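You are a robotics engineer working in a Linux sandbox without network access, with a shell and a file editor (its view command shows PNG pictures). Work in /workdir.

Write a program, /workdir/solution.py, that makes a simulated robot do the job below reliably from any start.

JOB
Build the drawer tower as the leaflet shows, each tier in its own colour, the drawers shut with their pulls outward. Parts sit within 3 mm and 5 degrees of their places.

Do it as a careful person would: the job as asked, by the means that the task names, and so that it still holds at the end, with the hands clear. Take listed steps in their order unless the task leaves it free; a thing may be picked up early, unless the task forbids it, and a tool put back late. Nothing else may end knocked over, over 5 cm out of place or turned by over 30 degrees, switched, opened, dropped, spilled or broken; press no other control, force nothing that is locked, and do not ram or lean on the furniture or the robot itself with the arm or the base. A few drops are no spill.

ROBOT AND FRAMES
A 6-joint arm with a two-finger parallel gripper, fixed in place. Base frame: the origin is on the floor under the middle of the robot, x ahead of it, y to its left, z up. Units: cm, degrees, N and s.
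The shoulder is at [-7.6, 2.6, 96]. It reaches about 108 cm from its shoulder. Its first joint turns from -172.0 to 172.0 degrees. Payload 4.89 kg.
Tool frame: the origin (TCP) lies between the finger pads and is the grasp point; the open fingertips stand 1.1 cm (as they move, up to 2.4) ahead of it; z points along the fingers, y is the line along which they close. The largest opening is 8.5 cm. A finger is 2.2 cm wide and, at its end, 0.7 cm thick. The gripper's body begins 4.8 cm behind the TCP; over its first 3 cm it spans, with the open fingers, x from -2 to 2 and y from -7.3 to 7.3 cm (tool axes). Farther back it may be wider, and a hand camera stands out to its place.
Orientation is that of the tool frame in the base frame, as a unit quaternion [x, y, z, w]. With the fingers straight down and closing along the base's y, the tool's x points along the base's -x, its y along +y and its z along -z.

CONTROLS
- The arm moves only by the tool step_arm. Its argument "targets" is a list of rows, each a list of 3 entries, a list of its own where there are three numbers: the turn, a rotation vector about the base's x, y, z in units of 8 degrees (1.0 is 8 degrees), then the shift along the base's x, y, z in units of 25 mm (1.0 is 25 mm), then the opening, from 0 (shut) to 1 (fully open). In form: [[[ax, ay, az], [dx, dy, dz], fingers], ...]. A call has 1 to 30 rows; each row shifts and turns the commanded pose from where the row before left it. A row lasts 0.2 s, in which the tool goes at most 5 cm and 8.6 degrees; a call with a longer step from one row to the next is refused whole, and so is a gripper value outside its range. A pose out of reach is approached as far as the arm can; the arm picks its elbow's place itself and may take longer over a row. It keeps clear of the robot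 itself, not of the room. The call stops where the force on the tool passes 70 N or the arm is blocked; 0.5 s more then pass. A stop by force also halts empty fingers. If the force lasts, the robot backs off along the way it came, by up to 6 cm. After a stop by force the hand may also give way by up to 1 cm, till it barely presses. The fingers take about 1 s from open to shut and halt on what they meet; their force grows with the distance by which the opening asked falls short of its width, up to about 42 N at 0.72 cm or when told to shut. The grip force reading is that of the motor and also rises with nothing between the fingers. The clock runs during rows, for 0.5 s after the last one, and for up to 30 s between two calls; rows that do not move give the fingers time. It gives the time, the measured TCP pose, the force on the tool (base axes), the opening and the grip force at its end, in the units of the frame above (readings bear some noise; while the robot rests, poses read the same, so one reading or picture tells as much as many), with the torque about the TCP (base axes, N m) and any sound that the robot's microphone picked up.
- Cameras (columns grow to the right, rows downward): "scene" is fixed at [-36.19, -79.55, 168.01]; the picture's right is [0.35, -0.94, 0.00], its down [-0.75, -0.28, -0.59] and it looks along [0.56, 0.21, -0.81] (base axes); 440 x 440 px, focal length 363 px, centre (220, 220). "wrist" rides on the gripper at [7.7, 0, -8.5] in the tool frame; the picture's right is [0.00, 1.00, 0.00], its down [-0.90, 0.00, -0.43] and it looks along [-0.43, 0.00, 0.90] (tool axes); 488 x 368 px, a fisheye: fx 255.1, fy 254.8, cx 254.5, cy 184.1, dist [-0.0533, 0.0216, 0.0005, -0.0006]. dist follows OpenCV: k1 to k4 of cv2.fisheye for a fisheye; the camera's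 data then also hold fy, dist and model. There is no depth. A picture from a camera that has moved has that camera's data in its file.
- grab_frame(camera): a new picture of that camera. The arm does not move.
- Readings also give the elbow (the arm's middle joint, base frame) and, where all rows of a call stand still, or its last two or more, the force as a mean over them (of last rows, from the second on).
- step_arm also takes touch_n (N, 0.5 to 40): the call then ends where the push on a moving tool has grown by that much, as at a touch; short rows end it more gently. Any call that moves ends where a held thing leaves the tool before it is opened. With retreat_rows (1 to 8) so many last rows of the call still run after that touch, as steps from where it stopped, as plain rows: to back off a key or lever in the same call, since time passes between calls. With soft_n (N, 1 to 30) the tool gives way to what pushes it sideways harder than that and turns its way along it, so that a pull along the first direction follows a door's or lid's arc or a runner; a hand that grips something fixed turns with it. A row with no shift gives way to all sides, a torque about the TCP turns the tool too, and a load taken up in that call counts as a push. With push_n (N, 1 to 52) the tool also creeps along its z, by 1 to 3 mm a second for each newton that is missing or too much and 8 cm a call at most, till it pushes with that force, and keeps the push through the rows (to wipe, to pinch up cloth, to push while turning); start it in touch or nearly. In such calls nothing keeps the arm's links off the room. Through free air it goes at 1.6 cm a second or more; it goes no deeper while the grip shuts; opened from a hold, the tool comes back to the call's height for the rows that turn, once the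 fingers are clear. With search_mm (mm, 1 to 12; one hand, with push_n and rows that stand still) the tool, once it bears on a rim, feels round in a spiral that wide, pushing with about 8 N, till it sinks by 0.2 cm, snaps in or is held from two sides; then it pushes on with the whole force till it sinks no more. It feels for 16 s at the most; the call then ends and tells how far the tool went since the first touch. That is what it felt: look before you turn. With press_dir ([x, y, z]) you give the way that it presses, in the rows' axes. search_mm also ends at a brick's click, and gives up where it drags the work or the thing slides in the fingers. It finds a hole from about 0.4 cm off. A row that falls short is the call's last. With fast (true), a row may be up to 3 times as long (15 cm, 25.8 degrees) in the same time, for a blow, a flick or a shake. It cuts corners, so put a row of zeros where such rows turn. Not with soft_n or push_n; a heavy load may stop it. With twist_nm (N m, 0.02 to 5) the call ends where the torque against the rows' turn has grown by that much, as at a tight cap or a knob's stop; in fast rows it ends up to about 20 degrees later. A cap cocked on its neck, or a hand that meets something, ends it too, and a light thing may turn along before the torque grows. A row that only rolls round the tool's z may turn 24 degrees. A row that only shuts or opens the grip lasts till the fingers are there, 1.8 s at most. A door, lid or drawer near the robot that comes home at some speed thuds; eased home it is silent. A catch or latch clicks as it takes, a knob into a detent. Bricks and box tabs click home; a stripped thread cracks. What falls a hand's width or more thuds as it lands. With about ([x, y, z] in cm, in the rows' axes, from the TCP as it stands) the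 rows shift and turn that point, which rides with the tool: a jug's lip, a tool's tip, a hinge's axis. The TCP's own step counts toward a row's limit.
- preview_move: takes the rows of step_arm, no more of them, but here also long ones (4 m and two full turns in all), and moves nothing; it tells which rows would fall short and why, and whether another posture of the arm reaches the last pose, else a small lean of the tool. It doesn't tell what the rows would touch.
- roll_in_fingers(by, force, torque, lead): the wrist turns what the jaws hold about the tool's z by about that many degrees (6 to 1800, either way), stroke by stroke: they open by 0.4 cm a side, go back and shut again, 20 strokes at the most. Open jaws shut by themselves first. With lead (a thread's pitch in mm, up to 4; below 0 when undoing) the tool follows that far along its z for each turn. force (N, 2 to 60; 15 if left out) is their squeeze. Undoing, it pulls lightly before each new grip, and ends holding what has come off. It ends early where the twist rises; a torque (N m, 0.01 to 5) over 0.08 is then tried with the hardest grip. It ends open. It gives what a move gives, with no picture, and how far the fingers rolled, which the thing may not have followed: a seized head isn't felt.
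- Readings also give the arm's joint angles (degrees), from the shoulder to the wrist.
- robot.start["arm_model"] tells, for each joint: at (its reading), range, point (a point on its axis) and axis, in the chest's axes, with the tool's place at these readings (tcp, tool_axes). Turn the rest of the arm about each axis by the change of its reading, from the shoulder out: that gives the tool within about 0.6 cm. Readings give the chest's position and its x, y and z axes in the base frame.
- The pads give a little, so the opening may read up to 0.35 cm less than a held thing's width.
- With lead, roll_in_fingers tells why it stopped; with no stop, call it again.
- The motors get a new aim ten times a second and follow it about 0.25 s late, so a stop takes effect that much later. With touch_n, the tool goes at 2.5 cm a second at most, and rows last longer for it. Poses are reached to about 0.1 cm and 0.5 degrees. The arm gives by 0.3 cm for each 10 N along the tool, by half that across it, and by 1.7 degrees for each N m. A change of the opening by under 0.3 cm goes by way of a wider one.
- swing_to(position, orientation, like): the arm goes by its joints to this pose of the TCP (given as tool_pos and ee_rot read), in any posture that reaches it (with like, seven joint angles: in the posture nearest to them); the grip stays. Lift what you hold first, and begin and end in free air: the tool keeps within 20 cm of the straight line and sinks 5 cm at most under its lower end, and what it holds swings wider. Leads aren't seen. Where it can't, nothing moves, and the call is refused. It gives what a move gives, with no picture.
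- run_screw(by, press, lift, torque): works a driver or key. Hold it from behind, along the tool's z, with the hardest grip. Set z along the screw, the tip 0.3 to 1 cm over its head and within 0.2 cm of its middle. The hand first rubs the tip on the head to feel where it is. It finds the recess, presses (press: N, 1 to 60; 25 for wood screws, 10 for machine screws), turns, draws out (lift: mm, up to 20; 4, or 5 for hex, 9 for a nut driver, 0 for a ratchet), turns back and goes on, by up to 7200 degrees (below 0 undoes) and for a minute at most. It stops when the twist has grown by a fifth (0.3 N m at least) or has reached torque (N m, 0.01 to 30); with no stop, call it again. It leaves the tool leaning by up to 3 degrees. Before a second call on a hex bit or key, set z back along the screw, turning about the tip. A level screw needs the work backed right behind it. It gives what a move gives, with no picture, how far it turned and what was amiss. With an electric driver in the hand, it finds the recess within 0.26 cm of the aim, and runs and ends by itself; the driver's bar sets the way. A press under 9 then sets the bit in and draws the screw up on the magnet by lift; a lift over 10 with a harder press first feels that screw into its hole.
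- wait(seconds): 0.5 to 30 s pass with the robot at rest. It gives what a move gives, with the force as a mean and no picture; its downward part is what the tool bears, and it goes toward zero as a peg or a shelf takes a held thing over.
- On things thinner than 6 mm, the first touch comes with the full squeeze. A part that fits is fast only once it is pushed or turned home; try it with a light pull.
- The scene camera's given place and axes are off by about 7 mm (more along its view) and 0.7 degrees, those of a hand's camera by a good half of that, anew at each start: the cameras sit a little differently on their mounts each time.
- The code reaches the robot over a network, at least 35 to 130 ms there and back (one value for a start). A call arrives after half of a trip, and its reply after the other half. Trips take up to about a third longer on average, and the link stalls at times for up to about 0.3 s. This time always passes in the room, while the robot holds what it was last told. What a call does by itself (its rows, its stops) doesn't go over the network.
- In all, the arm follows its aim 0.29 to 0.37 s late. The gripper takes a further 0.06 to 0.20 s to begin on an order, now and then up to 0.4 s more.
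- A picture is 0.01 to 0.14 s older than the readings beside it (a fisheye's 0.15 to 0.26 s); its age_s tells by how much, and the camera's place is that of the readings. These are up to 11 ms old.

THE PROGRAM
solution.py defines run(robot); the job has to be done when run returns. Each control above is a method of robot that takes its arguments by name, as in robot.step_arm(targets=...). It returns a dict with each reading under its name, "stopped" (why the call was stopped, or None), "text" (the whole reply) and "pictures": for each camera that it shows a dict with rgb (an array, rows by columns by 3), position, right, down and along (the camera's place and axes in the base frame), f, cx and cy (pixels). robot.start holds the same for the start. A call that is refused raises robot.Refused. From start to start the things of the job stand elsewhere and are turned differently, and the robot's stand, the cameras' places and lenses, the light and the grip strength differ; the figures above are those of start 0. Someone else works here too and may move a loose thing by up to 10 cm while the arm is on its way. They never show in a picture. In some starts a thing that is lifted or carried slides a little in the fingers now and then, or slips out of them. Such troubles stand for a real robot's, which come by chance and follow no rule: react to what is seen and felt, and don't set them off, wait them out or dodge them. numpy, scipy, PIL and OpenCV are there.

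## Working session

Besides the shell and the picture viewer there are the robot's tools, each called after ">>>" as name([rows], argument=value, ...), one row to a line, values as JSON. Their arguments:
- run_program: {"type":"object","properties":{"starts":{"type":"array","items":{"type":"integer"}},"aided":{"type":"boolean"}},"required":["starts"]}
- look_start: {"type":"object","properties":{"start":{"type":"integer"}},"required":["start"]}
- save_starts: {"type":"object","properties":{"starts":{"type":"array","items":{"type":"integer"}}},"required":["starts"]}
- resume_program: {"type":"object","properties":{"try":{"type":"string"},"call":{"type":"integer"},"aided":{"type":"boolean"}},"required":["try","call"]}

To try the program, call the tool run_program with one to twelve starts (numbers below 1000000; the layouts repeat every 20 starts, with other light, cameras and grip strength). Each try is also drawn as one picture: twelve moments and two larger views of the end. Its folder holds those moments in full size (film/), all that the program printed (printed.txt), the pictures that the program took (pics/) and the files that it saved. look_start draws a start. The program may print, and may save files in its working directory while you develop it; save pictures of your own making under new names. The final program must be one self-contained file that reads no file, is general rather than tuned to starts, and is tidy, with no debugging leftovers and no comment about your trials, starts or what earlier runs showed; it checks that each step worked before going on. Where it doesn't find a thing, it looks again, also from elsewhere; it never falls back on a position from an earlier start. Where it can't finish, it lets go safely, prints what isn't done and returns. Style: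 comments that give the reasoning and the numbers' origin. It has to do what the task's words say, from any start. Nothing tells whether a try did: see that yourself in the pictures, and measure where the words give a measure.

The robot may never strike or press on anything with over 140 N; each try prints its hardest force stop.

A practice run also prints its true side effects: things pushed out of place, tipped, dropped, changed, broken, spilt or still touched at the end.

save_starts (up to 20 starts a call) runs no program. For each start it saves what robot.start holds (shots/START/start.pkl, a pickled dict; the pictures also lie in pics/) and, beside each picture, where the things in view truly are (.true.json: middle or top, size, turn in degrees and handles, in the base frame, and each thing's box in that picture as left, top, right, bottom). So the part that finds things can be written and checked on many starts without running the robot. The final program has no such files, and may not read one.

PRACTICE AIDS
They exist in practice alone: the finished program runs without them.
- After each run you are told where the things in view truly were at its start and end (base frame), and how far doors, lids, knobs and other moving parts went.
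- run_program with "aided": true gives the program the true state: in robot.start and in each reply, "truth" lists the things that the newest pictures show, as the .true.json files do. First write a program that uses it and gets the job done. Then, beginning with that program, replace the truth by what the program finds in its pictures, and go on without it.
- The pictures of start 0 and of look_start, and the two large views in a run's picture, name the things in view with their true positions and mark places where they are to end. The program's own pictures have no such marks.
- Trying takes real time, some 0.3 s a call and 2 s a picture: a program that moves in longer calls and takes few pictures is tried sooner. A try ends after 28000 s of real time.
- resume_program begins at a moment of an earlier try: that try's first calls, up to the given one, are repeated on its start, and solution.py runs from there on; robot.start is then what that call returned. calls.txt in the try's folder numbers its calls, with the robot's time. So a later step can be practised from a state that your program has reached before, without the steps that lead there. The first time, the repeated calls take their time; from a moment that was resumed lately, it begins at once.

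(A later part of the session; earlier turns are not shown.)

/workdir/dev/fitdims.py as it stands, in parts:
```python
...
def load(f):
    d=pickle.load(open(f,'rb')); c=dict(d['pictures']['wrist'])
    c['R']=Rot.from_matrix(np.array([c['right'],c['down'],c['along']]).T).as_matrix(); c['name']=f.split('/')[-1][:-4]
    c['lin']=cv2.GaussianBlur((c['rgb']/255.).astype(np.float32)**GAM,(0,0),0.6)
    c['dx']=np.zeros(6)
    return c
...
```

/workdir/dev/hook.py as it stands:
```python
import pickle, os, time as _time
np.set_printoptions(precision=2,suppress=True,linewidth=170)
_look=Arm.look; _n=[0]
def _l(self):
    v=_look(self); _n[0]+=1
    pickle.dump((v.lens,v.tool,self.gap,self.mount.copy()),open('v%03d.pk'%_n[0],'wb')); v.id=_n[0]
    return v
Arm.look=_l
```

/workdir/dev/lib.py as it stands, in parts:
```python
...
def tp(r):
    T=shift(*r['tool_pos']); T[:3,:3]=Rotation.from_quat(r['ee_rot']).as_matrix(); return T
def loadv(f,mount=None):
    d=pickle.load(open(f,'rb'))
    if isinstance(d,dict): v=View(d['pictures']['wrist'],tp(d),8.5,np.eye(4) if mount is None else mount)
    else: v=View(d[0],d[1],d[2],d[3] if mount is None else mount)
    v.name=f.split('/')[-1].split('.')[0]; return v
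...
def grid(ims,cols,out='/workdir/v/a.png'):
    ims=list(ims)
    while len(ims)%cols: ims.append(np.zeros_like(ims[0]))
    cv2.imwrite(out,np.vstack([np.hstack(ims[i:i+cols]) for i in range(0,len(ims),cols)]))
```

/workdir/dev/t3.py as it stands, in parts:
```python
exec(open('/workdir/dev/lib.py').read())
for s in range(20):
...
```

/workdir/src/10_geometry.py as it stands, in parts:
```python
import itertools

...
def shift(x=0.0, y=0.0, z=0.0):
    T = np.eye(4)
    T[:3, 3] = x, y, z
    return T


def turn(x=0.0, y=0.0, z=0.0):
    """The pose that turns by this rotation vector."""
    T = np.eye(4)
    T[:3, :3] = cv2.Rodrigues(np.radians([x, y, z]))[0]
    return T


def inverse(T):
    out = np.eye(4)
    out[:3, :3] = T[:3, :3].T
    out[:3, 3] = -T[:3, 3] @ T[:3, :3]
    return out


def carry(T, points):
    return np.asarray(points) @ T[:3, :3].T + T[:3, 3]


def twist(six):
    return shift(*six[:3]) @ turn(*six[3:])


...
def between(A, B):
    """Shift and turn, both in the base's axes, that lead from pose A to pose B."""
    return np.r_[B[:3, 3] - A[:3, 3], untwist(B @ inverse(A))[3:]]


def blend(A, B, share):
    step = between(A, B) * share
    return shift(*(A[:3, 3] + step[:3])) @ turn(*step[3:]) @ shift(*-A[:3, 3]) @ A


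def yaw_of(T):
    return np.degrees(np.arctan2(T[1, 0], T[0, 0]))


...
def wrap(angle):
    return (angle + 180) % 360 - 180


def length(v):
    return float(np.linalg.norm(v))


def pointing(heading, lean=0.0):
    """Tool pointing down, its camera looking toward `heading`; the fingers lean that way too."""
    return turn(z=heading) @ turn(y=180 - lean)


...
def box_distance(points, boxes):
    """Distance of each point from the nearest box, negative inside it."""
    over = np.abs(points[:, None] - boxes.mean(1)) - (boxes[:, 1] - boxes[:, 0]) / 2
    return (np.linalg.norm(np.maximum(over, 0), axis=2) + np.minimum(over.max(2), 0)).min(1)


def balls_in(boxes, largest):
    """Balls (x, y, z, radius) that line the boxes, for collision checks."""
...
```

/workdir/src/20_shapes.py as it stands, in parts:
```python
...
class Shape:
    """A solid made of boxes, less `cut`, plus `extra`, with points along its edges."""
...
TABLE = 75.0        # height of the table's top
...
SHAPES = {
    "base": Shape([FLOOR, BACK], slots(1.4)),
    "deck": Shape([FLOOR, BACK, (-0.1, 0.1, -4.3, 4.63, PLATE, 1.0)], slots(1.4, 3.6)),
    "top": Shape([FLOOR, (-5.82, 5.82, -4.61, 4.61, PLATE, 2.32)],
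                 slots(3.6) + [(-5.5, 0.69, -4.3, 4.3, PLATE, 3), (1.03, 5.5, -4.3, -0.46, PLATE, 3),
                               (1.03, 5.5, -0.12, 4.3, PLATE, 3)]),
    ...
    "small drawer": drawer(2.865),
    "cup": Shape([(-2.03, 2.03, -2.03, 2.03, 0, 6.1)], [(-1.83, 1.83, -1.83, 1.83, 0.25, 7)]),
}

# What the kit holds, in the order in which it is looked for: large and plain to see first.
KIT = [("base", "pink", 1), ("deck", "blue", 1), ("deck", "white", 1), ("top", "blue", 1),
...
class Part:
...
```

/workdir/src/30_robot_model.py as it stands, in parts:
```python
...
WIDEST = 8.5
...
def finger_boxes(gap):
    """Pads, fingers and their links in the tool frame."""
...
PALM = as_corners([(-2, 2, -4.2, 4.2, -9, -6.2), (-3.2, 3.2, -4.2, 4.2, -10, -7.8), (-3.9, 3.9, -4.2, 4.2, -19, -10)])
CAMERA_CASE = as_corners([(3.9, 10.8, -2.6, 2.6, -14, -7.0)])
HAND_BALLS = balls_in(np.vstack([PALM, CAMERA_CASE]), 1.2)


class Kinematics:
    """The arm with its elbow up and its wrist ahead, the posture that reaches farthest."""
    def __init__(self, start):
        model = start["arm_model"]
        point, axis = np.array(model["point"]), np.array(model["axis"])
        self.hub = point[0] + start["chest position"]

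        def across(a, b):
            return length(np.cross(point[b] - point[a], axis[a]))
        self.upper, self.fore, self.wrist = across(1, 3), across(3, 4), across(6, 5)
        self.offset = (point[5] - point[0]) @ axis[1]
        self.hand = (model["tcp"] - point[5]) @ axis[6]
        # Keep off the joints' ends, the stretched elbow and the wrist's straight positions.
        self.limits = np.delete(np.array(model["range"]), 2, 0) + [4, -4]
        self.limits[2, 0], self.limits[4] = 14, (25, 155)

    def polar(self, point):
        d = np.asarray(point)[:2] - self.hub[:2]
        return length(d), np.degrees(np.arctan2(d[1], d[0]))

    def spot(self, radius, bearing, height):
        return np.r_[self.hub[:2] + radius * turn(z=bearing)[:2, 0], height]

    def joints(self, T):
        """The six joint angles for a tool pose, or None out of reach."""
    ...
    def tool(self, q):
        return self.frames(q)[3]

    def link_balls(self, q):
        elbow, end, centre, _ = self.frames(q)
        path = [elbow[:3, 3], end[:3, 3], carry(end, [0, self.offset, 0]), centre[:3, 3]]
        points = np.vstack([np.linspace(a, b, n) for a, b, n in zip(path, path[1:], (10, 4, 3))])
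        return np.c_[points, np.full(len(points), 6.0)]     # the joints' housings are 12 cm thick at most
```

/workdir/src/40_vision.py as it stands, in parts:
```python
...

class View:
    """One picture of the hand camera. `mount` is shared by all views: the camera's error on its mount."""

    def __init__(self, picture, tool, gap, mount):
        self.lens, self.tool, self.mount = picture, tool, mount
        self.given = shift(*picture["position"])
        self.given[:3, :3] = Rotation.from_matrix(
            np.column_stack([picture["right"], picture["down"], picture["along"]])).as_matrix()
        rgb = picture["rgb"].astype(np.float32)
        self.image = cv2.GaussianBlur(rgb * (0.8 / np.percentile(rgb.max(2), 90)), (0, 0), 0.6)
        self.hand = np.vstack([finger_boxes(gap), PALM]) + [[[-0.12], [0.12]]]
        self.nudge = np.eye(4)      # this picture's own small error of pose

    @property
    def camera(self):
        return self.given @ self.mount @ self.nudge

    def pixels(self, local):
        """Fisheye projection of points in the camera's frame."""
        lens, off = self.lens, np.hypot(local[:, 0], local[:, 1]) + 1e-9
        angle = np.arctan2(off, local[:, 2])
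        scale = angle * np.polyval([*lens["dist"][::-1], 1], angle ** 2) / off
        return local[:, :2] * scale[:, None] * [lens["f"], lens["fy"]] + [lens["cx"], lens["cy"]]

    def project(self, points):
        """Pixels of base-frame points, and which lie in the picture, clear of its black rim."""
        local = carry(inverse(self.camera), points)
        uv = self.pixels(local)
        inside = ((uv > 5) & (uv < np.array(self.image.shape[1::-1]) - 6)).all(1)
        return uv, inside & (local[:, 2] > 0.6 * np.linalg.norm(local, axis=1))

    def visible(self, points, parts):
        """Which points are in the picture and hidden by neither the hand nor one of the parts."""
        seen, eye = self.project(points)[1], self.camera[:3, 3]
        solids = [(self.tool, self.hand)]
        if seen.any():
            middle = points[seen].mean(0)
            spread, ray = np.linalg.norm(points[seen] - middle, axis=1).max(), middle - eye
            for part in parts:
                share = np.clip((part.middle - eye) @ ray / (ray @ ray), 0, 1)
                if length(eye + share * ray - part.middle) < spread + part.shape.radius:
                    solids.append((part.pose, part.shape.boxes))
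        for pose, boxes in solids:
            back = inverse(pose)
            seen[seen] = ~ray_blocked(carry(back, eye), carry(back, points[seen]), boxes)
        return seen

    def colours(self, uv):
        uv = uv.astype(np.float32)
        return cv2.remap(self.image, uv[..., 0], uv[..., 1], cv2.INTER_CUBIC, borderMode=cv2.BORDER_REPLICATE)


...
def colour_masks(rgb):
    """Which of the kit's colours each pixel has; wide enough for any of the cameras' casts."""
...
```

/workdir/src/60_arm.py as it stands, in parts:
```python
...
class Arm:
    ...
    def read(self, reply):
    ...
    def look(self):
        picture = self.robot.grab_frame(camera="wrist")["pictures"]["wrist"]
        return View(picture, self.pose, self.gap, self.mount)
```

View /workdir/v/b.png

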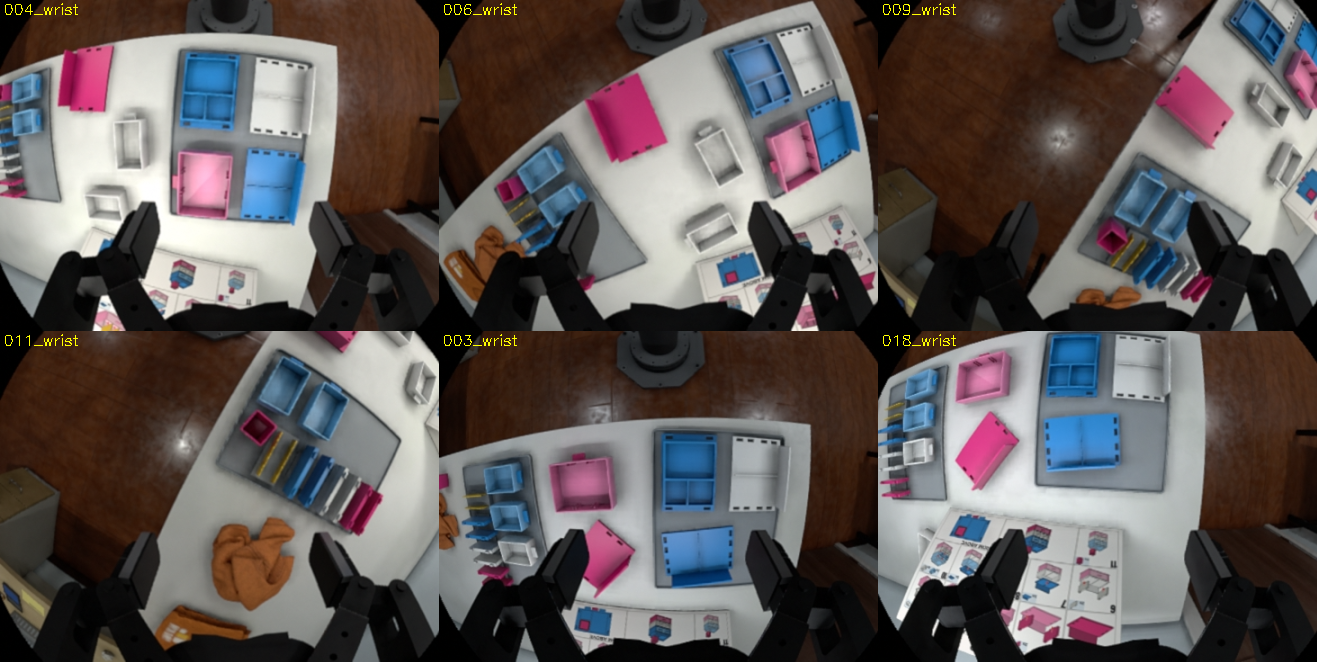

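```bash
cd /workdir && python - <<'E'
import pickle,numpy as np
st=pickle.load(open('shots/0/start.pkl','rb'))
print(st.keys())
for k,c in st['pictures'].items(): print(k,{a:b for a,b in c.items() if a!='rgb'})
print(st['arm_model'])
print(st['text'][:1500])
for s in range(20):
    c=pickle.load(open(f'shots/{s}/start.pkl','rb'))['pictures']['scene']; print(s,c['rgb'].shape,c.get('model'),c.get('dist'),np.round(c['position']),round(c['f']),end=' | ')
E
```

```text
dict_keys(['stopped', 'text', 'time', 'tool_pos', 'ee_rot', 'force', 'torque', 'finger_gap', 'finger_force', 'joint angles', 'elbow', 'chest position', 'chest axes', 'pictures', 'arm_model'])
scene {'position': array([-36.19, -79.55, 168.01]), 'right': array([ 0.35  , -0.9368,  0.    ]), 'down': array([-0.7541, -0.2818, -0.5932]), 'along': array([ 0.5557,  0.2076, -0.8051]), 'f': 362.7, 'cx': 220.0, 'cy': 220.0, 'age_s': 0.09}
wrist {'position': array([-22.24, -35.92, 118.52]), 'right': array([-1.1e-03,  1.0e+00,  3.0e-04]), 'down': array([9.026e-01, 8.000e-04, 4.306e-01]), 'along': array([ 4.306e-01,  7.000e-04, -9.026e-01]), 'f': 255.1, 'cx': 254.5, 'cy': 184.1, 'fy': 254.8, 'dist': array([-0.0533,  0.0216,  0.0005, -0.0006]), 'model': 'fisheye', 'age_s': 0.209}
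{'at': [79.14, -90.46, 0.0, 80.61, -9.85, 90.0, 79.16], 'range': [[-170.0, 170.0], [-95.0, 112.0], [0.0, 0.0], [2.0, 164.0], [-66.0, 273.0], [-170.0, 170.0], [-175.0, 175.0]], 'point': [[6.0, 0.0, 0.0], [-7.55, 2.6, 0.0], [-7.55, 2.6, 0.0], [-2.69, -41.61, -0.34], [-3.96, -48.19, 38.28], [-16.43, -45.8, 38.28], [-14.55, -35.98, 28.28]], 'axis': [[0.0, 0.0, 1.0], [-0.9821, 0.1884, 0.0], [0.0, 0.0, 0.0], [-0.9821, 0.1884, 0.0], [0.9821, -0.1884, 0.0], [-0.1884, -0.9821, 0.0], [0.0, -0.0001, -1.0]], 'slides': [False, False, False, False, False, False, False], 'tcp': [-14.55, -35.98, 14.08], 'tool_axes': [[-1.0, 0.0004, 0.0], [0.0004, 1.0, -0.0001], [0.0, -0.0001, -1.0]]}
time: 0.0
tool_pos: [-14.55, -35.99, 110.1]
ee_rot: [0.0, 1.0, 0.0, 0.0]
force: [0.3, 0.1, 0.2]
torque: [0.0, -0.01, 0.06]
finger_gap: 8.51
finger_force: 0.1
joint angles: [79.1, -90.5, 0.0, 80.6, -9.8, 90.0, 79.2]
elbow: [-2.82, -41.83, 95.62]
chest position: [-0.01, -0.01, 96.0]
chest axes: [[1.0, -0.0002, 0.0], [0.0002, 1.0, 0.0], [0.0, 0.0, 1.0]]
0 (440, 440, 3) None None [-36. -80. 168.] 363 | 1 (440, 440, 3) None None [-23. -94. 162.] 525 | 2 (440, 440, 3) None None [ 66.  15. 136.] 451 | 3 (440, 440, 3) None None [ 72.  12. 143.] 441 | 4 (440, 440, 3) None None [ 34.  40. 156.] 381 | 5 (440, 440, 3) None None [-29. -87. 147.] 470 | 6 (440, 440, 3) None None [-22. -67. 165.] 486 | 7 (440, 440, 3) None None [-28. -80. 149.] 474 | 8 (440, 440, 3) None None [ 60.  19. 194.] 555 | 9 (440, 440, 3) None None [-36. -82. 156.] 445 | 10 (440, 440, 3) None None [ 25. -77. 156.] 504 | 11 (440, 440, 3) None None [ 61.   4. 161.] 402 | 12 (440, 440, 3) None None [ 85.  38. 169.] 604 | 13 (440, 440, 3) None None [-33. -81. 141.] 482 | 14 (440, 440, 3) None None [ 67.  21. 143.] 434 | 15 (440, 440, 3) None None [ -24.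 -104.  141.] 454 | 16 (440, 440, 3) None None [ 54.  -3. 164.] 398 | 17 (440, 440, 3) None None [-20. -83. 159.] 477 | 18 (440, 440, 3) None None [ 72.  -4. 153.] 413 | 19 (440, 440, 3) None None [ -22. -104.  146.] 407 | 
```

```bash
cd /workdir && python - <<'E'
import re
s=open('src/40_vision.py').read()
old=s[s.index('class View:'):s.index('    def project(self')]
new='''class View:
    """One picture. `mount` is shared by all views of a camera: its error on its mount."""

    def __init__(self, picture, mount, tool=None, gap=WIDEST):
        self.lens, self.tool, self.mount = picture, tool, mount
        self.given = shift(*picture["position"])
        self.given[:3, :3] = Rotation.from_matrix(
            np.column_stack([picture["right"], picture["down"], picture["along"]])).as_matrix()
        rgb = picture["rgb"].astype(np.float32)
        self.image = cv2.GaussianBlur(rgb * (0.8 / np.percentile(rgb.max(2), 90)), (0, 0), 0.6)
        self.hand = np.vstack([finger_boxes(gap), PALM]) + [[[-0.12], [0.12]]]
        self.nudge = np.eye(4)      # this picture's own small error of pose

    @property
    def camera(self):
        return self.given @ self.mount @ self.nudge

    def pixels(self, local):
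        """Pinhole or fisheye projection of points in the camera's frame."""
        lens = self.lens
        if "dist" not in lens:
            return local[:, :2] / local[:, 2:].clip(1e-6) * lens["f"] + [lens["cx"], lens["cy"]]
        off = np.hypot(local[:, 0], local[:, 1]) + 1e-9
        angle = np.arctan2(off, local[:, 2])
        scale = angle * np.polyval([*lens["dist"][::-1], 1], angle ** 2) / off
        return local[:, :2] * scale[:, None] * [lens["f"], lens["fy"]] + [lens["cx"], lens["cy"]]

    def uncovered(self):
        """1 for the pixels that the hand leaves free."""
        free = np.ones(self.image.shape[:2], np.float32)
        if self.tool is not None:
            for low, high in self.hand:
                corners = carry(inverse(self.given) @ self.tool, list(itertools.product(*zip(low, high))))
                if corners[:, 2].min() > 1:
                    cv2.fillConvexPoly(free, cv2.convexHull(self.pixels(corners).astype(np.int32)), 0)
            free[-45:] = 0      # the palm, too near for its corners to give its outline
        return cv2.erode(free, np.ones((15, 15)))

'''
s=s.replace(old,new)
s=s.replace("solids = [(self.tool, self.hand)]","solids = [] if self.tool is None else [(self.tool, self.hand)]")
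open('src/40_vision.py','w').write(s)
s=open('src/60_arm.py').read()
s=s.replace("View(picture, self.pose, self.gap, self.mount)","View(picture, self.mount, self.pose, self.gap)")
open('src/60_arm.py','w').write(s)
s=open('dev/lib.py').read()
s=s.replace("View(d['pictures']['wrist'],tp(d),8.5,np.eye(4) if mount is None else mount)","View(d['pictures']['wrist'],np.eye(4) if mount is None else mount,tp(d))").replace("View(d[0],d[1],d[2],d[3] if mount is None else mount)","View(d[0],d[3] if mount is None else mount,d[1],d[2])")
open('dev/lib.py','w').write(s)
E
cat > src/50_finding.py <<'E'
# ---------------------------------------------------------------------------
# Finding: pictures are laid flat onto level planes, where templates are slid over them.
# ---------------------------------------------------------------------------

class Chart:
    """Maps of colours and of edges, for any height, averaged over the views."""

    DIRECTIONS = 12

    def __init__(self, views, low, high, cell):
        self.views, self.cell, self.layers = views, cell, {}
        self.xy = np.stack(np.meshgrid(*[np.arange(a, b, cell) for a, b in zip(low, high)], indexing="ij"), -1)
        self.free = [view.uncovered() for view in views]

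    def layer(self, z):
        """Keys are the colours' names, the numbers of the edges' directions, and "seen"."""
        if z not in self.layers:
            size, sums = self.xy.shape[:2], collections.defaultdict(float)
            points = np.c_[self.xy.reshape(-1, 2), np.full(np.prod(size), z)]
            for view, free in zip(self.views, self.free):
                uv, inside = view.project(points)
                uv = uv.reshape(*size, 2).astype(np.float32)
                seen = inside.reshape(size) * cv2.remap(free, uv, None, cv2.INTER_NEAREST)
                # A view counts less the farther off and the more aslant it is.
                rays = points - view.camera[:3, 3]
                weight = (seen * (30 * rays[:, 2] / (rays ** 2).sum(1)).reshape(size) ** 4).astype(np.float32)
                if weight.any():
                    sums["seen"] += weight
                    for key, value in self.features(view.colours(uv)):
                        sums[key] += weight * value
            total = sums.pop("seen", np.zeros(size, np.float32))
            self.layers[z] = collections.defaultdict(lambda: 0 * total, seen=total)
            self.layers[z].update({key: value / (total + 0.01) for key, value in sums.items()})
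        return self.layers[z]

    def features(self, flat):
        for colour, mask in colour_masks(flat).items():
            yield colour, cv2.blur(mask.astype(np.float32), (3, 3))
        gx, gy = (cv2.Sobel(flat, -1, *order, scale=1 / 8) for order in ((0, 1), (1, 0)))
        cosine, sine = (cv2.GaussianBlur(part.sum(2), (0, 0), 0.8) for part in (gx * gx - gy * gy, 2 * gx * gy))
        for i in range(self.DIRECTIONS):
            angle = 2 * np.pi * i / self.DIRECTIONS
            across = np.maximum(0, -float(np.cos(angle)) * cosine - float(np.sin(angle)) * sine)
            strength = across / (across + 0.02 ** 2)
            # Only edges within some 20 degrees of this direction count.
            yield i, strength * (across / (np.hypot(cosine, sine) + 1e-9)) ** 2

    def places(self, template, yaws, count):
        """The best places (score, pose) for a template of rows (x, y, z, colour or direction, weight)."""
        xy = np.array([row[:2] for row in template])
        margin = int(np.linalg.norm(xy, axis=1).max() / self.cell) + 2
        padded, size, peaks = {}, self.xy.shape[:2], []
        for yaw in yaws:
            score = np.zeros(size, np.float32)
            offsets = np.round(xy @ turn(z=yaw)[:2, :2].T / self.cell).astype(int) + margin
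            for (i, j), (_, _, z, feature, weight) in zip(offsets, template):
                if not isinstance(feature, str):
                    feature = round((feature + yaw) * self.DIRECTIONS / 180) % self.DIRECTIONS
                key = round(z), feature, weight
                if key not in padded:
                    padded[key] = np.pad(np.float32(weight) * self.layer(round(z))[feature], margin)
                score += padded[key][i:i + size[0], j:j + size[1]]
            cells = np.argwhere((score == cv2.dilate(score, np.ones((7, 7)))) & (score > 0.6 * score.max()))
            peaks += [(score[i, j], *self.xy[i, j], yaw) for i, j in cells]
        best = []
        for score, x, y, yaw in sorted(peaks, reverse=True):
            if all(np.hypot(x - b[1], y - b[2]) > 1.6 or abs(wrap(yaw - b[3])) > 25 for b in best):
                best.append((score, x, y, yaw))
                if len(best) == count:
                    break
        return [(score, shift(x, y) @ turn(z=yaw)) for score, x, y, yaw in best]


# The leaflet is an A3 sheet that leans back by 30 degrees. These are its coloured pictures and
# some blank spots, in cm to the right of and up from the middle of its lower edge.
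LEAFLET_MARKS = {
    "blue": [(10, 4.5), (14.5, 3), (9, 7), (-4, 6), (-16, 4.7), (-8, 14), (8, 13.5), (16, 13.5), (0, 13.3)],
    "pink": [(14.2, 6.2), (-4, 2.3), (-2.8, 7.7), (-13, 8.5), (-16, 1.8), (-16, 11), (-8, 11), (0, 11), (8, 11),
             (16, 11), (-16, 21), (-8, 20.3), (0, 20.5), (8, 20), (16.5, 19.8)],
    "white": [(3, 5), (-9.5, 5), (18.5, 4), (12, 28.5), (-12, 2), (4, 12), (-4, 13), (12, 12), (-4, 19), (4, 19)]}


def find_leaflet(views, hub):
    """The pose of the middle of the leaflet's lower edge, and the share of its marks that were seen."""
    template = [(a, b * 0.5, TABLE + b * 0.866, colour, 1 / 34)
                for colour, marks in LEAFLET_MARKS.items() for a, b in marks]
    chart = Chart(views, hub[:2] - 130, hub[:2] + 130, 0.8)
    share, pose = chart.places(template, range(-180, 180, 3), 1)[0]
    return shift(z=TABLE) @ pose, share
E
sed -i 's/^import itertools/import collections\nimport itertools/' src/10_geometry.py
cat > dev/t4.py <<'E'
exec(open('/workdir/dev/lib.py').read())
ims=[]
for s in range(20):
    st=pickle.load(open(f'shots/{s}/start.pkl','rb')); K=Kinematics(st)
    v=View(st['pictures']['scene'],np.eye(4)); t=time.time()
    P,sh=find_leaflet([v],K.hub)
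    loc=carry(inverse(P),K.hub)
    print(s,'%.2f'%sh,np.round(K.polar(P[:3,3])),round(yaw_of(P)),'hub in leaflet frame',loc.round(),'%.1fs'%(time.time()-t))
    im=v.lens['rgb'][...,::-1].copy()
    uv,_=v.project(carry(P,[(a,b*.5,b*.866) for a,b in[(-21,0),(21,0),(21,29.7),(-21,29.7)]]))
    cv2.polylines(im,[uv.astype(np.int32)],True,(0,255,0),2); ims.append(cv2.resize(im,None,fx=.55,fy=.55,interpolation=cv2.INTER_AREA))
grid(ims,5)
E
python dev/t4.py
```

```text
0 0.18 [ 89. -96.] 0 hub in leaflet frame [10. 88. 21.] 1.9s
1 0.23 [ 80. -85.] 117 hub in leaflet frame [ 74. -29.  21.] 2.2s
2 0.22 [ 69. -18.] 117 hub in leaflet frame [49. 49. 21.] 1.9s
3 0.23 [ 77. -25.] 60 hub in leaflet frame [-6. 77. 21.] 1.6s
4 0.23 [39. 10.] -51 hub in leaflet frame [-19. -34.  21.] 2.0s
5 0.24 [ 86. -89.] 108 hub in leaflet frame [ 82. -25.  21.] 1.8s
6 0.22 [ 71. -92.] 42 hub in leaflet frame [49. 51. 21.] 1.8s
7 0.24 [ 87. -81.] 96 hub in leaflet frame [87.  5. 21.] 1.9s
8 0.09 [ 57. -29.] -27 hub in leaflet frame [-57.   2.  21.] 2.2s
9 0.23 [ 83. -96.] 36 hub in leaflet frame [56. 62. 21.] 2.1s
10 0.22 [ 59. -37.] 144 hub in leaflet frame [59. -1. 21.] 2.1s
11 0.24 [ 65. -37.] 42 hub in leaflet frame [-13.  64.  21.] 2.3s
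12 0.09 [ 62. -18.] -60 hub in leaflet frame [-46. -42.  21.] 2.0s
13 0.22 [ 77. -87.] 141 hub in leaflet frame [ 51. -58.  21.] 2.2s
14 0.23 [ 57. -20.] -36 hub in leaflet frame [-55. -15.  21.] 2.2s
15 0.26 [ 83. -86.] 138 hub in leaflet frame [ 59. -58.  21.] 2.2s
16 0.23 [ 54. -29.] -96 hub in leaflet frame [-21. -49.  21.] 2.2s
17 0.24 [ 79. -84.] 69 hub in leaflet frame [71. 35. 21.] 2.3s
18 0.26 [ 63. -29.] -60 hub in leaflet frame [-54. -32.  21.] 2.2s
19 0.27 [ 79. -90.] 159 hub in leaflet frame [ 28. -74.  21.] 2.4s
```

```bash
cd /workdir && sed -i 's|value / (total + 0.01)|value / (total + 1e-6)|' src/50_finding.py && python dev/t4.py
```

```text
0 0.61 [ 89. -61.] -138 hub in leaflet frame [-19. -87.  21.] 2.3s
1 0.64 [ 95. -61.] -129 hub in leaflet frame [-36. -88.  21.] 1.6s
2 0.71 [103. -59.] -132 hub in leaflet frame [-30. -99.  21.] 1.9s
3 0.66 [ 98. -53.] -147 hub in leaflet frame [  8. -98.  21.] 2.1s
4 0.69 [ 79. -10.] -102 hub in leaflet frame [  3. -79.  21.] 1.8s
5 0.62 [ 92. -53.] -144 hub in leaflet frame [  2. -92.  21.] 2.0s
6 0.68 [ 86. -56.] -132 hub in leaflet frame [-21. -83.  21.] 2.3s
7 0.64 [ 90. -58.] -135 hub in leaflet frame [-20. -88.  21.] 2.0s
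8 0.63 [ 86. -49.] -138 hub in leaflet frame [ -2. -86.  21.] 2.0s
9 0.62 [ 85. -51.] -141 hub in leaflet frame [ -0. -85.  21.] 1.9s
10 0.67 [77. -8.] -84 hub in leaflet frame [-19. -75.  21.] 1.9s
11 0.67 [ 82. -49.] -141 hub in leaflet frame [  2. -82.  21.] 1.9s
12 0.68 [ 96. -58.] -138 hub in leaflet frame [-17. -94.  21.] 1.9s
13 0.60 [ 92. -56.] -138 hub in leaflet frame [-13. -91.  21.] 2.0s
14 0.68 [ 86. -51.] -135 hub in leaflet frame [ -8. -86.  21.] 1.8s
15 0.62 [ 94. -54.] -132 hub in leaflet frame [-19. -92.  21.] 2.1s
16 0.71 [ 93. -59.] -138 hub in leaflet frame [-17. -92.  21.] 1.8s
17 0.70 [ 95. -53.] -129 hub in leaflet frame [-23. -92.  21.] 2.0s
18 0.70 [ 99. -63.] -144 hub in leaflet frame [-16. -98.  21.] 2.0s
19 0.59 [ 88. -60.] -129 hub in leaflet frame [-31. -82.  21.] 1.9s
```

View /workdir/v/a.png

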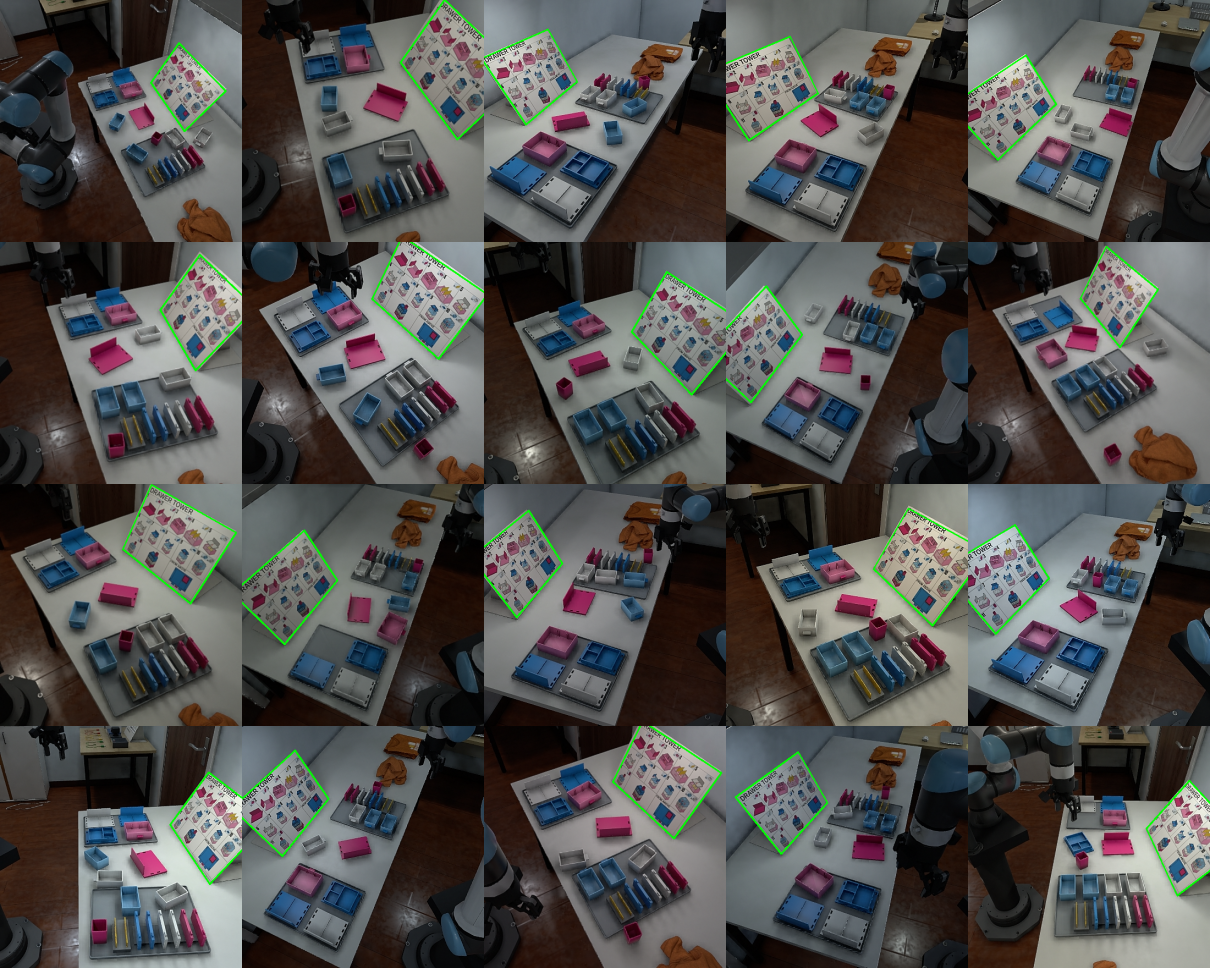

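```bash
cd /workdir && cat runs/008_start4/printed.txt | cut -c1-420; cat runs/007_start9/printed.txt | cut -c1-300 | head -30
```

```text
45 100 would fall short: row 10, 11, 12, 13, 14, 15, 16, 17, 18, 19, 20, 21, 22 (row 10: the arm would meet the robot's body; short by 1.3 cm and 2.0 degrees; another posture of the arm reaches the last pose)
55 85 would fall short: row 10, 11, 12, 13, 14, 15, 16, 17, 18, 19, 20, 21, 22 (row 10: the arm would meet the robot's body; short by 1.3 cm and 1.0 degrees; no clear posture reaches the last pose from here; it does with the tool turned by [-5.0, -30.0, 0.0] degrees about the base axes)
55 108 would fall short: row 12, 13, 14, 15, 16, 17, 18, 19, 20, 21, 22 (row 12: the arm would meet the robot's body; short by 3.5 cm and 4.0 degrees; another posture of the arm reaches the last pose)
70 85 would fall short: row 12, 13, 14, 15, 16, 17, 18, 19, 20, 21, 22 (row 12: the arm would meet the robot's body; short by 1.7 cm and 1.0 degrees; no clear posture reaches the last pose from here; it does with the tool turned by [9.0, -12.0, 0.0] degrees about the base axes)
70 108 would fall short: row 11, 12, 13, 14, 15, 16, 17, 18, 19, 20, 21, 22 (row 11: the arm would meet the robot's body; short by 0.5 cm and 0.0 degrees; no clear posture reaches the last pose from here; it does with the tool turned by [-18.0, 24.0, 0.0] degrees about the base axes)
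85 85 every row is in reach
bearing [-99.63 -64.82 -54.94]
off None [-5.59  1.65 -0.05 -0.04  0.18 -6.49]
time: 9.4
tool_pos: [-3.86, -51.29, 108.05]
ee_rot: [0.766, 0.634, 0.082, -0.066]
force: [0.0, -0.1, 0.2]
torque: [-0.02, 0.03, -0.01]
finger_gap: 8.49
finger_force: 0.2
joint angles: [-114.5, 9.4, 0.0, 86.7, 84.3, 92.7, -13.5]
elbow: [3.69, -6.8, 137.82]
out of reach, approached as far as the arm can: row 7 (row 7: the arm would meet the robot's body; short by 1.9 cm and 2.0 degrees)
joints allow a turn about the tool's z of: [180.0, -160.0]
chest position: [0.0, 0.01, 96.01]
chest axes: [[1.0, -0.0001, 0.0], [0.0001, 1.0, 0.0], [0.0, 0.0, 1.0]]
would fall short: row 1, 2, 3, 4, 5, 6, 7, 8, 9, 10 (row 1: the arm would meet the robot's body; short by 0.6 cm and 1.0 degrees; another posture of the arm reaches the last pose)
slow None [-5.63  1.65 -0.06 -0.13  0.11 -6.5 ] time: 16.3
tool_pos: [-3.82, -51.29, 108.06]
ee_rot: [0.766, 0.634, 0.082, -0.067]
force: [0.2, -0.2, -0.2]
torque: [0.0, 0.0, -0.01]
finger_gap: 8.49
finger_force: 0.0
joint angles: [-114.4, 9.4, 0.0
```

```bash
cd /workdir && cat > dev/t5.py <<'E'
exec(open('/workdir/dev/lib.py').read())
st=pickle.load(open('shots/4/start.pkl','rb')); K=Kinematics(st)
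for r,z,row,sh in[(45,100,10,1.3),(55,85,10,1.3),(55,108,12,3.5),(70,85,12,1.7),(70,108,11,.5),(85,85,22,0)]:
    b=-60-4*(row-1)+np.degrees(sh/r)
    print(r,z,round(b,1),K.joints(shift(*K.spot(r,b,z))@pointing(b)))
print(len(HAND_BALLS),len(balls_in(finger_boxes(4),0.4)),[ (k,len(s.boxes),len(s.points),len(s.spots),len(s.balls)) for k,s in SHAPES.items()])
E
python dev/t5.py
```

```text
45 100 -94.3 [-111.68   -4.87  116.    111.13   90.    -17.33]
55 85 -94.6 [-108.75   20.13  112.78  132.9    90.    -14.11]
55 108 -100.4 [-114.46    6.22   92.64   98.86   90.    -14.11]
70 85 -102.6 [-113.65   36.82   85.23  122.05   90.    -11.04]
70 108 -99.6 [-110.63   27.35   64.89   92.24   90.    -11.04]
85 85 -144.0 [-153.07   57.65   46.42  104.06   90.     -9.07]
166 840 [('base', 7, 536, 370, 412), ('deck', 10, 731, 447, 412), ('top', 12, 1140, 479, 280), ('side', 5, 272, 88, 60), ('divider', 1, 156, 62, 45), ('wide drawer', 14, 988, 471, 296), ('small drawer', 6, 512, 257, 176), ('cup', 5, 332, 158, 80)]
```

```bash
cd /workdir && python - <<'E'
s=open('src/30_robot_model.py').read()
s=s.replace('''HAND_BALLS = balls_in(np.vstack([PALM, CAMERA_CASE]), 1.2)
''','''

@functools.cache
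def hand_balls(gap):
    """The fingers' balls come first."""
    return np.vstack([balls_in(finger_boxes(gap), 0.55), balls_in(np.vstack([PALM, CAMERA_CASE]), 1.2)])
''')
s=s.replace('''        self.limits[2, 0], self.limits[4] = 14, (25, 155)
''','''        self.limits[2, 0], self.limits[4] = 14, (25, 155)
        self.limits[0, 0] = -108    # preview_move shows the arm meeting the robot's body from -109 on
''')
open('src/30_robot_model.py','w').write(s)
s=open('src/10_geometry.py').read()
s=s.replace("import itertools","import functools\nimport itertools",1)
s=s.replace('''def twist(six):''','''def carry_balls(T, balls):
    return np.c_[carry(T, balls[:, :3]), balls[:, 3]]


def twist(six):''')
open('src/10_geometry.py','w').write(s)
s=open('src/20_shapes.py').read()
s=s.replace('''[(-1.83, 1.83, -1.83, 1.83, 0.25, 7)]),
''','''[(-1.83, 1.83, -1.83, 1.83, 0.25, 7)]),
    # An A3 sheet, with 1.5 cm to spare all round for the scene camera's error.
    "leaflet": Shape([(-22.5, 22.5, -1.5, 3, 0, 31.2)]),
''')
open('src/20_shapes.py','w').write(s)
s=open('src/50_finding.py').read()
s=s.replace('''    """The pose of the middle of the leaflet's lower edge, and the share of its marks that were seen."""''','''    """The leaflet, or None unless at least half of its marks are seen."""''')
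s=s.replace('''    return shift(z=TABLE) @ pose, share''','''    return Part("leaflet", "white", shift(z=TABLE) @ pose @ turn(x=-30)) if share > 0.5 else None''')
open('src/50_finding.py','w').write(s)
E
cat > src/55_paths.py <<'E'
# ---------------------------------------------------------------------------
# Keeping clear.
# ---------------------------------------------------------------------------

def clearance(balls, parts, enough=3.0):
    """The least distance of the balls from the parts, told exactly only below `enough`."""
    least = enough
    low, high = (balls[:, :3] - balls[:, 3:]).min(0), (balls[:, :3] + balls[:, 3:]).max(0)
    for part in parts:
        corners = carry(part.pose, part.shape.corners)
        if max((corners.min(0) - high).max(), (low - corners.max(0)).max()) > least:
            continue
        local = carry(inverse(part.pose), balls[:, :3])
        near = box_distance(local, np.array([[part.shape.low, part.shape.high]])) - balls[:, 3] < least
        if near.any():
            least = min(least, (box_distance(local[near], part.shape.boxes) - balls[near, 3]).min())
    return least


class Paths:
    """Plans the hand's ways among the things that are known to stand on the table."""

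    SHELF = 132.0       # a wall shelf with a lamp hangs over the table's back, from 133.5 up ...
    SHELF_FROM = 69.0   # ... and from 71 cm off the robot's hub on

    def __init__(self, kinematics):
        self.kinematics = kinematics

    def room(self, tool, gap, things, load=None, joints=None, enough=3.0):
        """How far the arm, the hand and its load (balls in the tool frame) stay from everything."""
        joints = self.kinematics.joints(tool) if joints is None else joints
        if joints is None:
            return -np.inf
        links = self.kinematics.link_balls(joints)
        outward = np.linalg.norm(links[:, :2] - self.kinematics.hub[:2], axis=1) + links[:, 3]
        if ((outward > self.SHELF_FROM) & (links[:, 2] + links[:, 3] > self.SHELF)).any():
            return -np.inf
        hand = carry_balls(tool, hand_balls(round(gap, 1)))
        least = min(enough, (hand[:, 2] - hand[:, 3]).min() - TABLE, (links[:, 2] - links[:, 3]).min() - TABLE - 6)
        least = clearance(hand, things, clearance(links, things, least))
        return least if load is None else clearance(carry_balls(tool, load), things, least)

    def straight(self, begin, end, stride=1.5):
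        count = int(length(between(begin, end)[:3]) / stride) + 1
        return [blend(begin, end, (i + 1) / count) for i in range(count)]

    def legs(self, begin, joints, end, gap, things, load=None):
        """Up, across by the joints, and down: the lowest such way that is clear. None if there is none.

        Far out the arm is stretched or under the shelf, so there it also draws back as it rises.
        """
        def clear(poses, margin):
            return all(self.room(pose, gap, things, load, enough=margin) >= margin for pose in poses)

        def exits(pose, known=None):
            margin = min(0.5, self.room(pose, gap, things, load, known) - 0.1)
            inward = -turn(z=self.kinematics.polar(pose[:3, 3])[1])[:3, 0]
            for rise, back in itertools.product((0, 3, 6, 10, 14, 19), (0, 8, 18)):
                top = shift(*(inward * back + [0, 0, rise])) @ pose
                q = known if known is not None and rise + back == 0 else self.kinematics.joints(top)
                if q is not None and self.room(top, gap, things, load, q, 1.0) >= 1.0:
                    line = self.straight(pose, top) if rise + back else []
                    if clear(line, margin):
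                        yield rise + 1.5 * back, line, q

        pairs = sorted(itertools.product(exits(begin, joints), list(exits(end))), key=lambda p: p[0][0] + p[1][0])
        for (_, up, first), (_, down, last) in pairs:
            # At arm's length, a degree of the first joints is about 1.5 cm; the last one moves little.
            count = int((np.abs(last - first) * [1, 1, 1, 0.4, 0.4, 0.25]).max() / 1.2) + 2
            shares = np.linspace(0, 1, count + 1)[1:]
            path = [first + (last - first) * share for share in shares]
            # The arm lags and sways in mid-way, so it gets more room there.
            margins = np.minimum(2.0, 0.9 + 0.4 * count * np.minimum(shares, 1 - shares))
            order = np.argsort(np.arange(count) % 5, kind="stable")
            if all(self.room(self.kinematics.tool(path[i]), gap, things, load, path[i], margins[i]) >= margins[i]
                   for i in order):
                across = [self.kinematics.tool(q) for q in path]
                return [leg for leg in (up, across, [*down[-2::-1], end] if down else []) if leg]
        return None
E
cat > src/60_arm.py <<'E'
# ---------------------------------------------------------------------------
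# Moving the arm.
# ---------------------------------------------------------------------------

class Arm:
    """Keeps the commanded pose (the rows are relative to it) and the last readings."""

    def __init__(self, robot):
        self.robot, self.kinematics, self.mount = robot, Kinematics(robot.start), np.eye(4)
        self.opening, self.heard = min(WIDEST, robot.start["finger_gap"]), ""
        self.read(robot.start)
        self.aim = self.pose

    def read(self, reply):
        self.reply, self.gap = reply, reply["finger_gap"]
        self.stopped = reply["stopped"] or ("out of reach" if "out of reach" in reply["text"] else None)
        self.pose = shift(*reply["tool_pos"])
        self.pose[:3, :3] = Rotation.from_quat(reply["ee_rot"]).as_matrix()
        self.joints = np.delete(reply["joint angles"], 2)
        self.force = np.array(reply.get("mean force") or reply["force"])
        self.heard += str(reply.get("sound") or "")
        if self.stopped:
            self.aim = self.pose

    def follow(self, poses, rest=0, **options):
        """One row to each pose, then `rest` rows standing still. False if the robot stopped early."""
        poses = [*poses, *[poses[-1] if poses else self.aim] * rest]
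        for first in range(0, len(poses), 30):
            rows = []
            for pose in poses[first:first + 30]:
                step, self.aim = between(self.aim, pose), pose
                rows.append([list(step[3:] / 8), list(step[:3] / 2.5), self.opening / WIDEST])
            self.read(self.robot.step_arm(targets=rows, **options))
            if self.stopped:
                return False
        return True

    def line(self, goal, stride=3.0, rest=0, **options):
        """Straight to the goal, `stride` cm a row at most."""
        step = between(self.aim, goal)
        count = max(1, int(np.ceil(max(length(step[:3]) / stride, length(step[3:]) / 7))))
        return self.follow([blend(self.aim, goal, (i + 1) / count) for i in range(count)], rest, **options)

    def along(self, legs, rest=0):
        """Follow legs of closely spaced poses, speeding up and slowing down gently on each."""
        rows = [self.aim]
        for leg in legs:
            path = [rows[-1], *leg]
            steps = np.array([between(a, b) for a, b in zip(path, path[1:])])
            cost = np.maximum(np.linalg.norm(steps[:, :3], axis=1) / 4.2, np.linalg.norm(steps[:, 3:], axis=1) / 7.5)
            marks = np.r_[0, np.cumsum(cost + 1e-9)]
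            pace = np.r_[0.3, 0.7, np.ones(max(0, int(np.ceil(marks[-1] - 2)))), 0.7, 0.3]
            index = np.interp(np.cumsum(pace) / pace.sum() * marks[-1], marks, range(len(path)))
            low = np.minimum(index.astype(int), len(path) - 2)
            rows += [blend(path[i], path[i + 1], at - i) for i, at in zip(low, index)]
        return self.follow(rows[1:], rest)

    def set_fingers(self, gap):
        self.opening = float(np.clip(gap, 0, WIDEST))
        return self.follow([], 1)

    def look(self):
        picture = self.robot.grab_frame(camera="wrist")["pictures"]["wrist"]
        return View(picture, self.mount, self.pose, self.gap)

    def overview(self):
        return View(self.robot.grab_frame(camera="scene")["pictures"]["scene"], np.eye(4))

    def unfold(self, bearing):
        """If the arm starts bent over backward, bring it in short swings into the posture of Kinematics.

        First the upper arm is raised with the hand hanging down, so that the hand stays high and near.
        """
        if self.joints[1] > -45:
            return
        goal = self.kinematics.joints(shift(*self.kinematics.spot(50, bearing, 106)) @ pointing(bearing))
        begin, raised = self.joints, np.r_[self.joints[0], -30, self.joints[2], self.joints[2] - 30, self.joints[4:]]
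        turned = np.r_[goal[0], raised[1:4], goal[4:]]
        for q in [*np.linspace(begin, raised, 4)[1:], *np.linspace(raised, turned, 5)[1:], *np.linspace(turned, goal, 3)[1:]]:
            pose = self.kinematics.tool(q)
            try:
                self.read(self.robot.swing_to(position=list(pose[:3, 3]), like=list(np.insert(q, 2, 0)),
                                              orientation=list(Rotation.from_matrix(pose[:3, :3]).as_quat())))
                self.aim = self.pose
            except self.robot.Refused as refusal:
                print("refused", q, refusal)
                continue
            print(q, self.joints, self.pose[:3, 3], self.stopped)
E
cat > dev/e7.py <<'E'
def run(robot):
    a=Arm(robot); K=a.kinematics; P=Paths(K)
    leaf=find_leaflet([View(robot.start['pictures']['scene'],np.eye(4))],K.hub)
    pickle.dump((robot.start,leaf.pose),open('start.pk','wb'))
    mid=K.polar(leaf.pose[:3,3])[1]
    a.unfold(mid)
    def goto(T):
        legs=P.legs(a.pose,a.joints,T,8.5,[leaf])
        if legs is None: print('no way',K.polar(T[:3,3]),K.joints(T)); return False
        ok=a.along(legs,2)
        if not ok or length(between(a.pose,T))>1: print('off',a.stopped,between(a.pose,T))
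        return True
    for rad,z,lean,bs in[(55,102,8,(30,8,-14,-36)),(74,97,12,(-36,-14,8,30))]:
        for b in bs:
            b=max(mid+b,-91)
            if goto(shift(*K.spot(rad,b,z))@pointing(b,lean)): a.look()
E
cat > build.sh <<'E'
#!/bin/sh
# ./build.sh [dev files]: practice builds append development hooks
cd /workdir && cat src/*.py "$@" > solution.py && python -m py_compile solution.py
E
chmod +x build.sh; ./build.sh dev/hook.py dev/e7.py
python - <<'E'
exec(open('/workdir/dev/lib.py').read())
st=pickle.load(open('shots/0/start.pkl','rb')); K=Kinematics(st)
j=np.delete(st['joint angles'],2); bearing=-61
goal = K.joints(shift(*K.spot(50, bearing, 106)) @ pointing(bearing))
begin, raised = j, np.r_[j[0], -30, j[2], j[2] - 30, j[4:]]
turned = np.r_[goal[0], raised[1:4], goal[4:]]
for q in [begin,*np.linspace(begin, raised, 4)[1:], *np.linspace(raised, turned, 5)[1:], *np.linspace(turned, goal, 3)[1:]]: print(q,K.tool(q)[:3,3],K.tool(q)[:3,2])
E
```

```text
[ 79.1 -90.5  80.6  -9.8  90.   79.2] [-14.58 -35.97 110.06] [ 0.  0. -1.]
[ 79.1  -70.33  80.6   10.33  90.    79.2 ] [-11.52 -20.07 124.69] [ 0.  0. -1.]
[ 79.1  -50.17  80.6   30.47  90.    79.2 ] [ -7.69  -0.2  132.83] [ 0.  0. -1.]
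[ 79.1 -30.   80.6  50.6  90.   79.2] [ -3.57  21.22 133.49] [ 0. -0. -1.]
[ 40.19 -30.    80.6   50.6   90.    55.51] [ 11.89  22.51 133.49] [-0. -0. -1.]
[  1.28 -30.    80.6   50.6   90.    31.83] [ 24.72  13.81 133.49] [ 0. -0. -1.]
[-37.63 -30.    80.6   50.6   90.     8.14] [ 29.25  -1.02 133.49] [-0. -0. -1.]
[-76.55 -30.    80.6   50.6   90.   -15.55] [ 23.45 -15.41 133.49] [-0.  0. -1.]
[-76.55 -15.09  91.51  76.42  90.   -15.55] [ 27.64 -32.91 122.05] [ 0. -0. -1.]
[-76.55  -0.18 102.42 102.23  90.   -15.55] [ 30.23 -43.74 106.  ] [ 0. -0. -1.]
```

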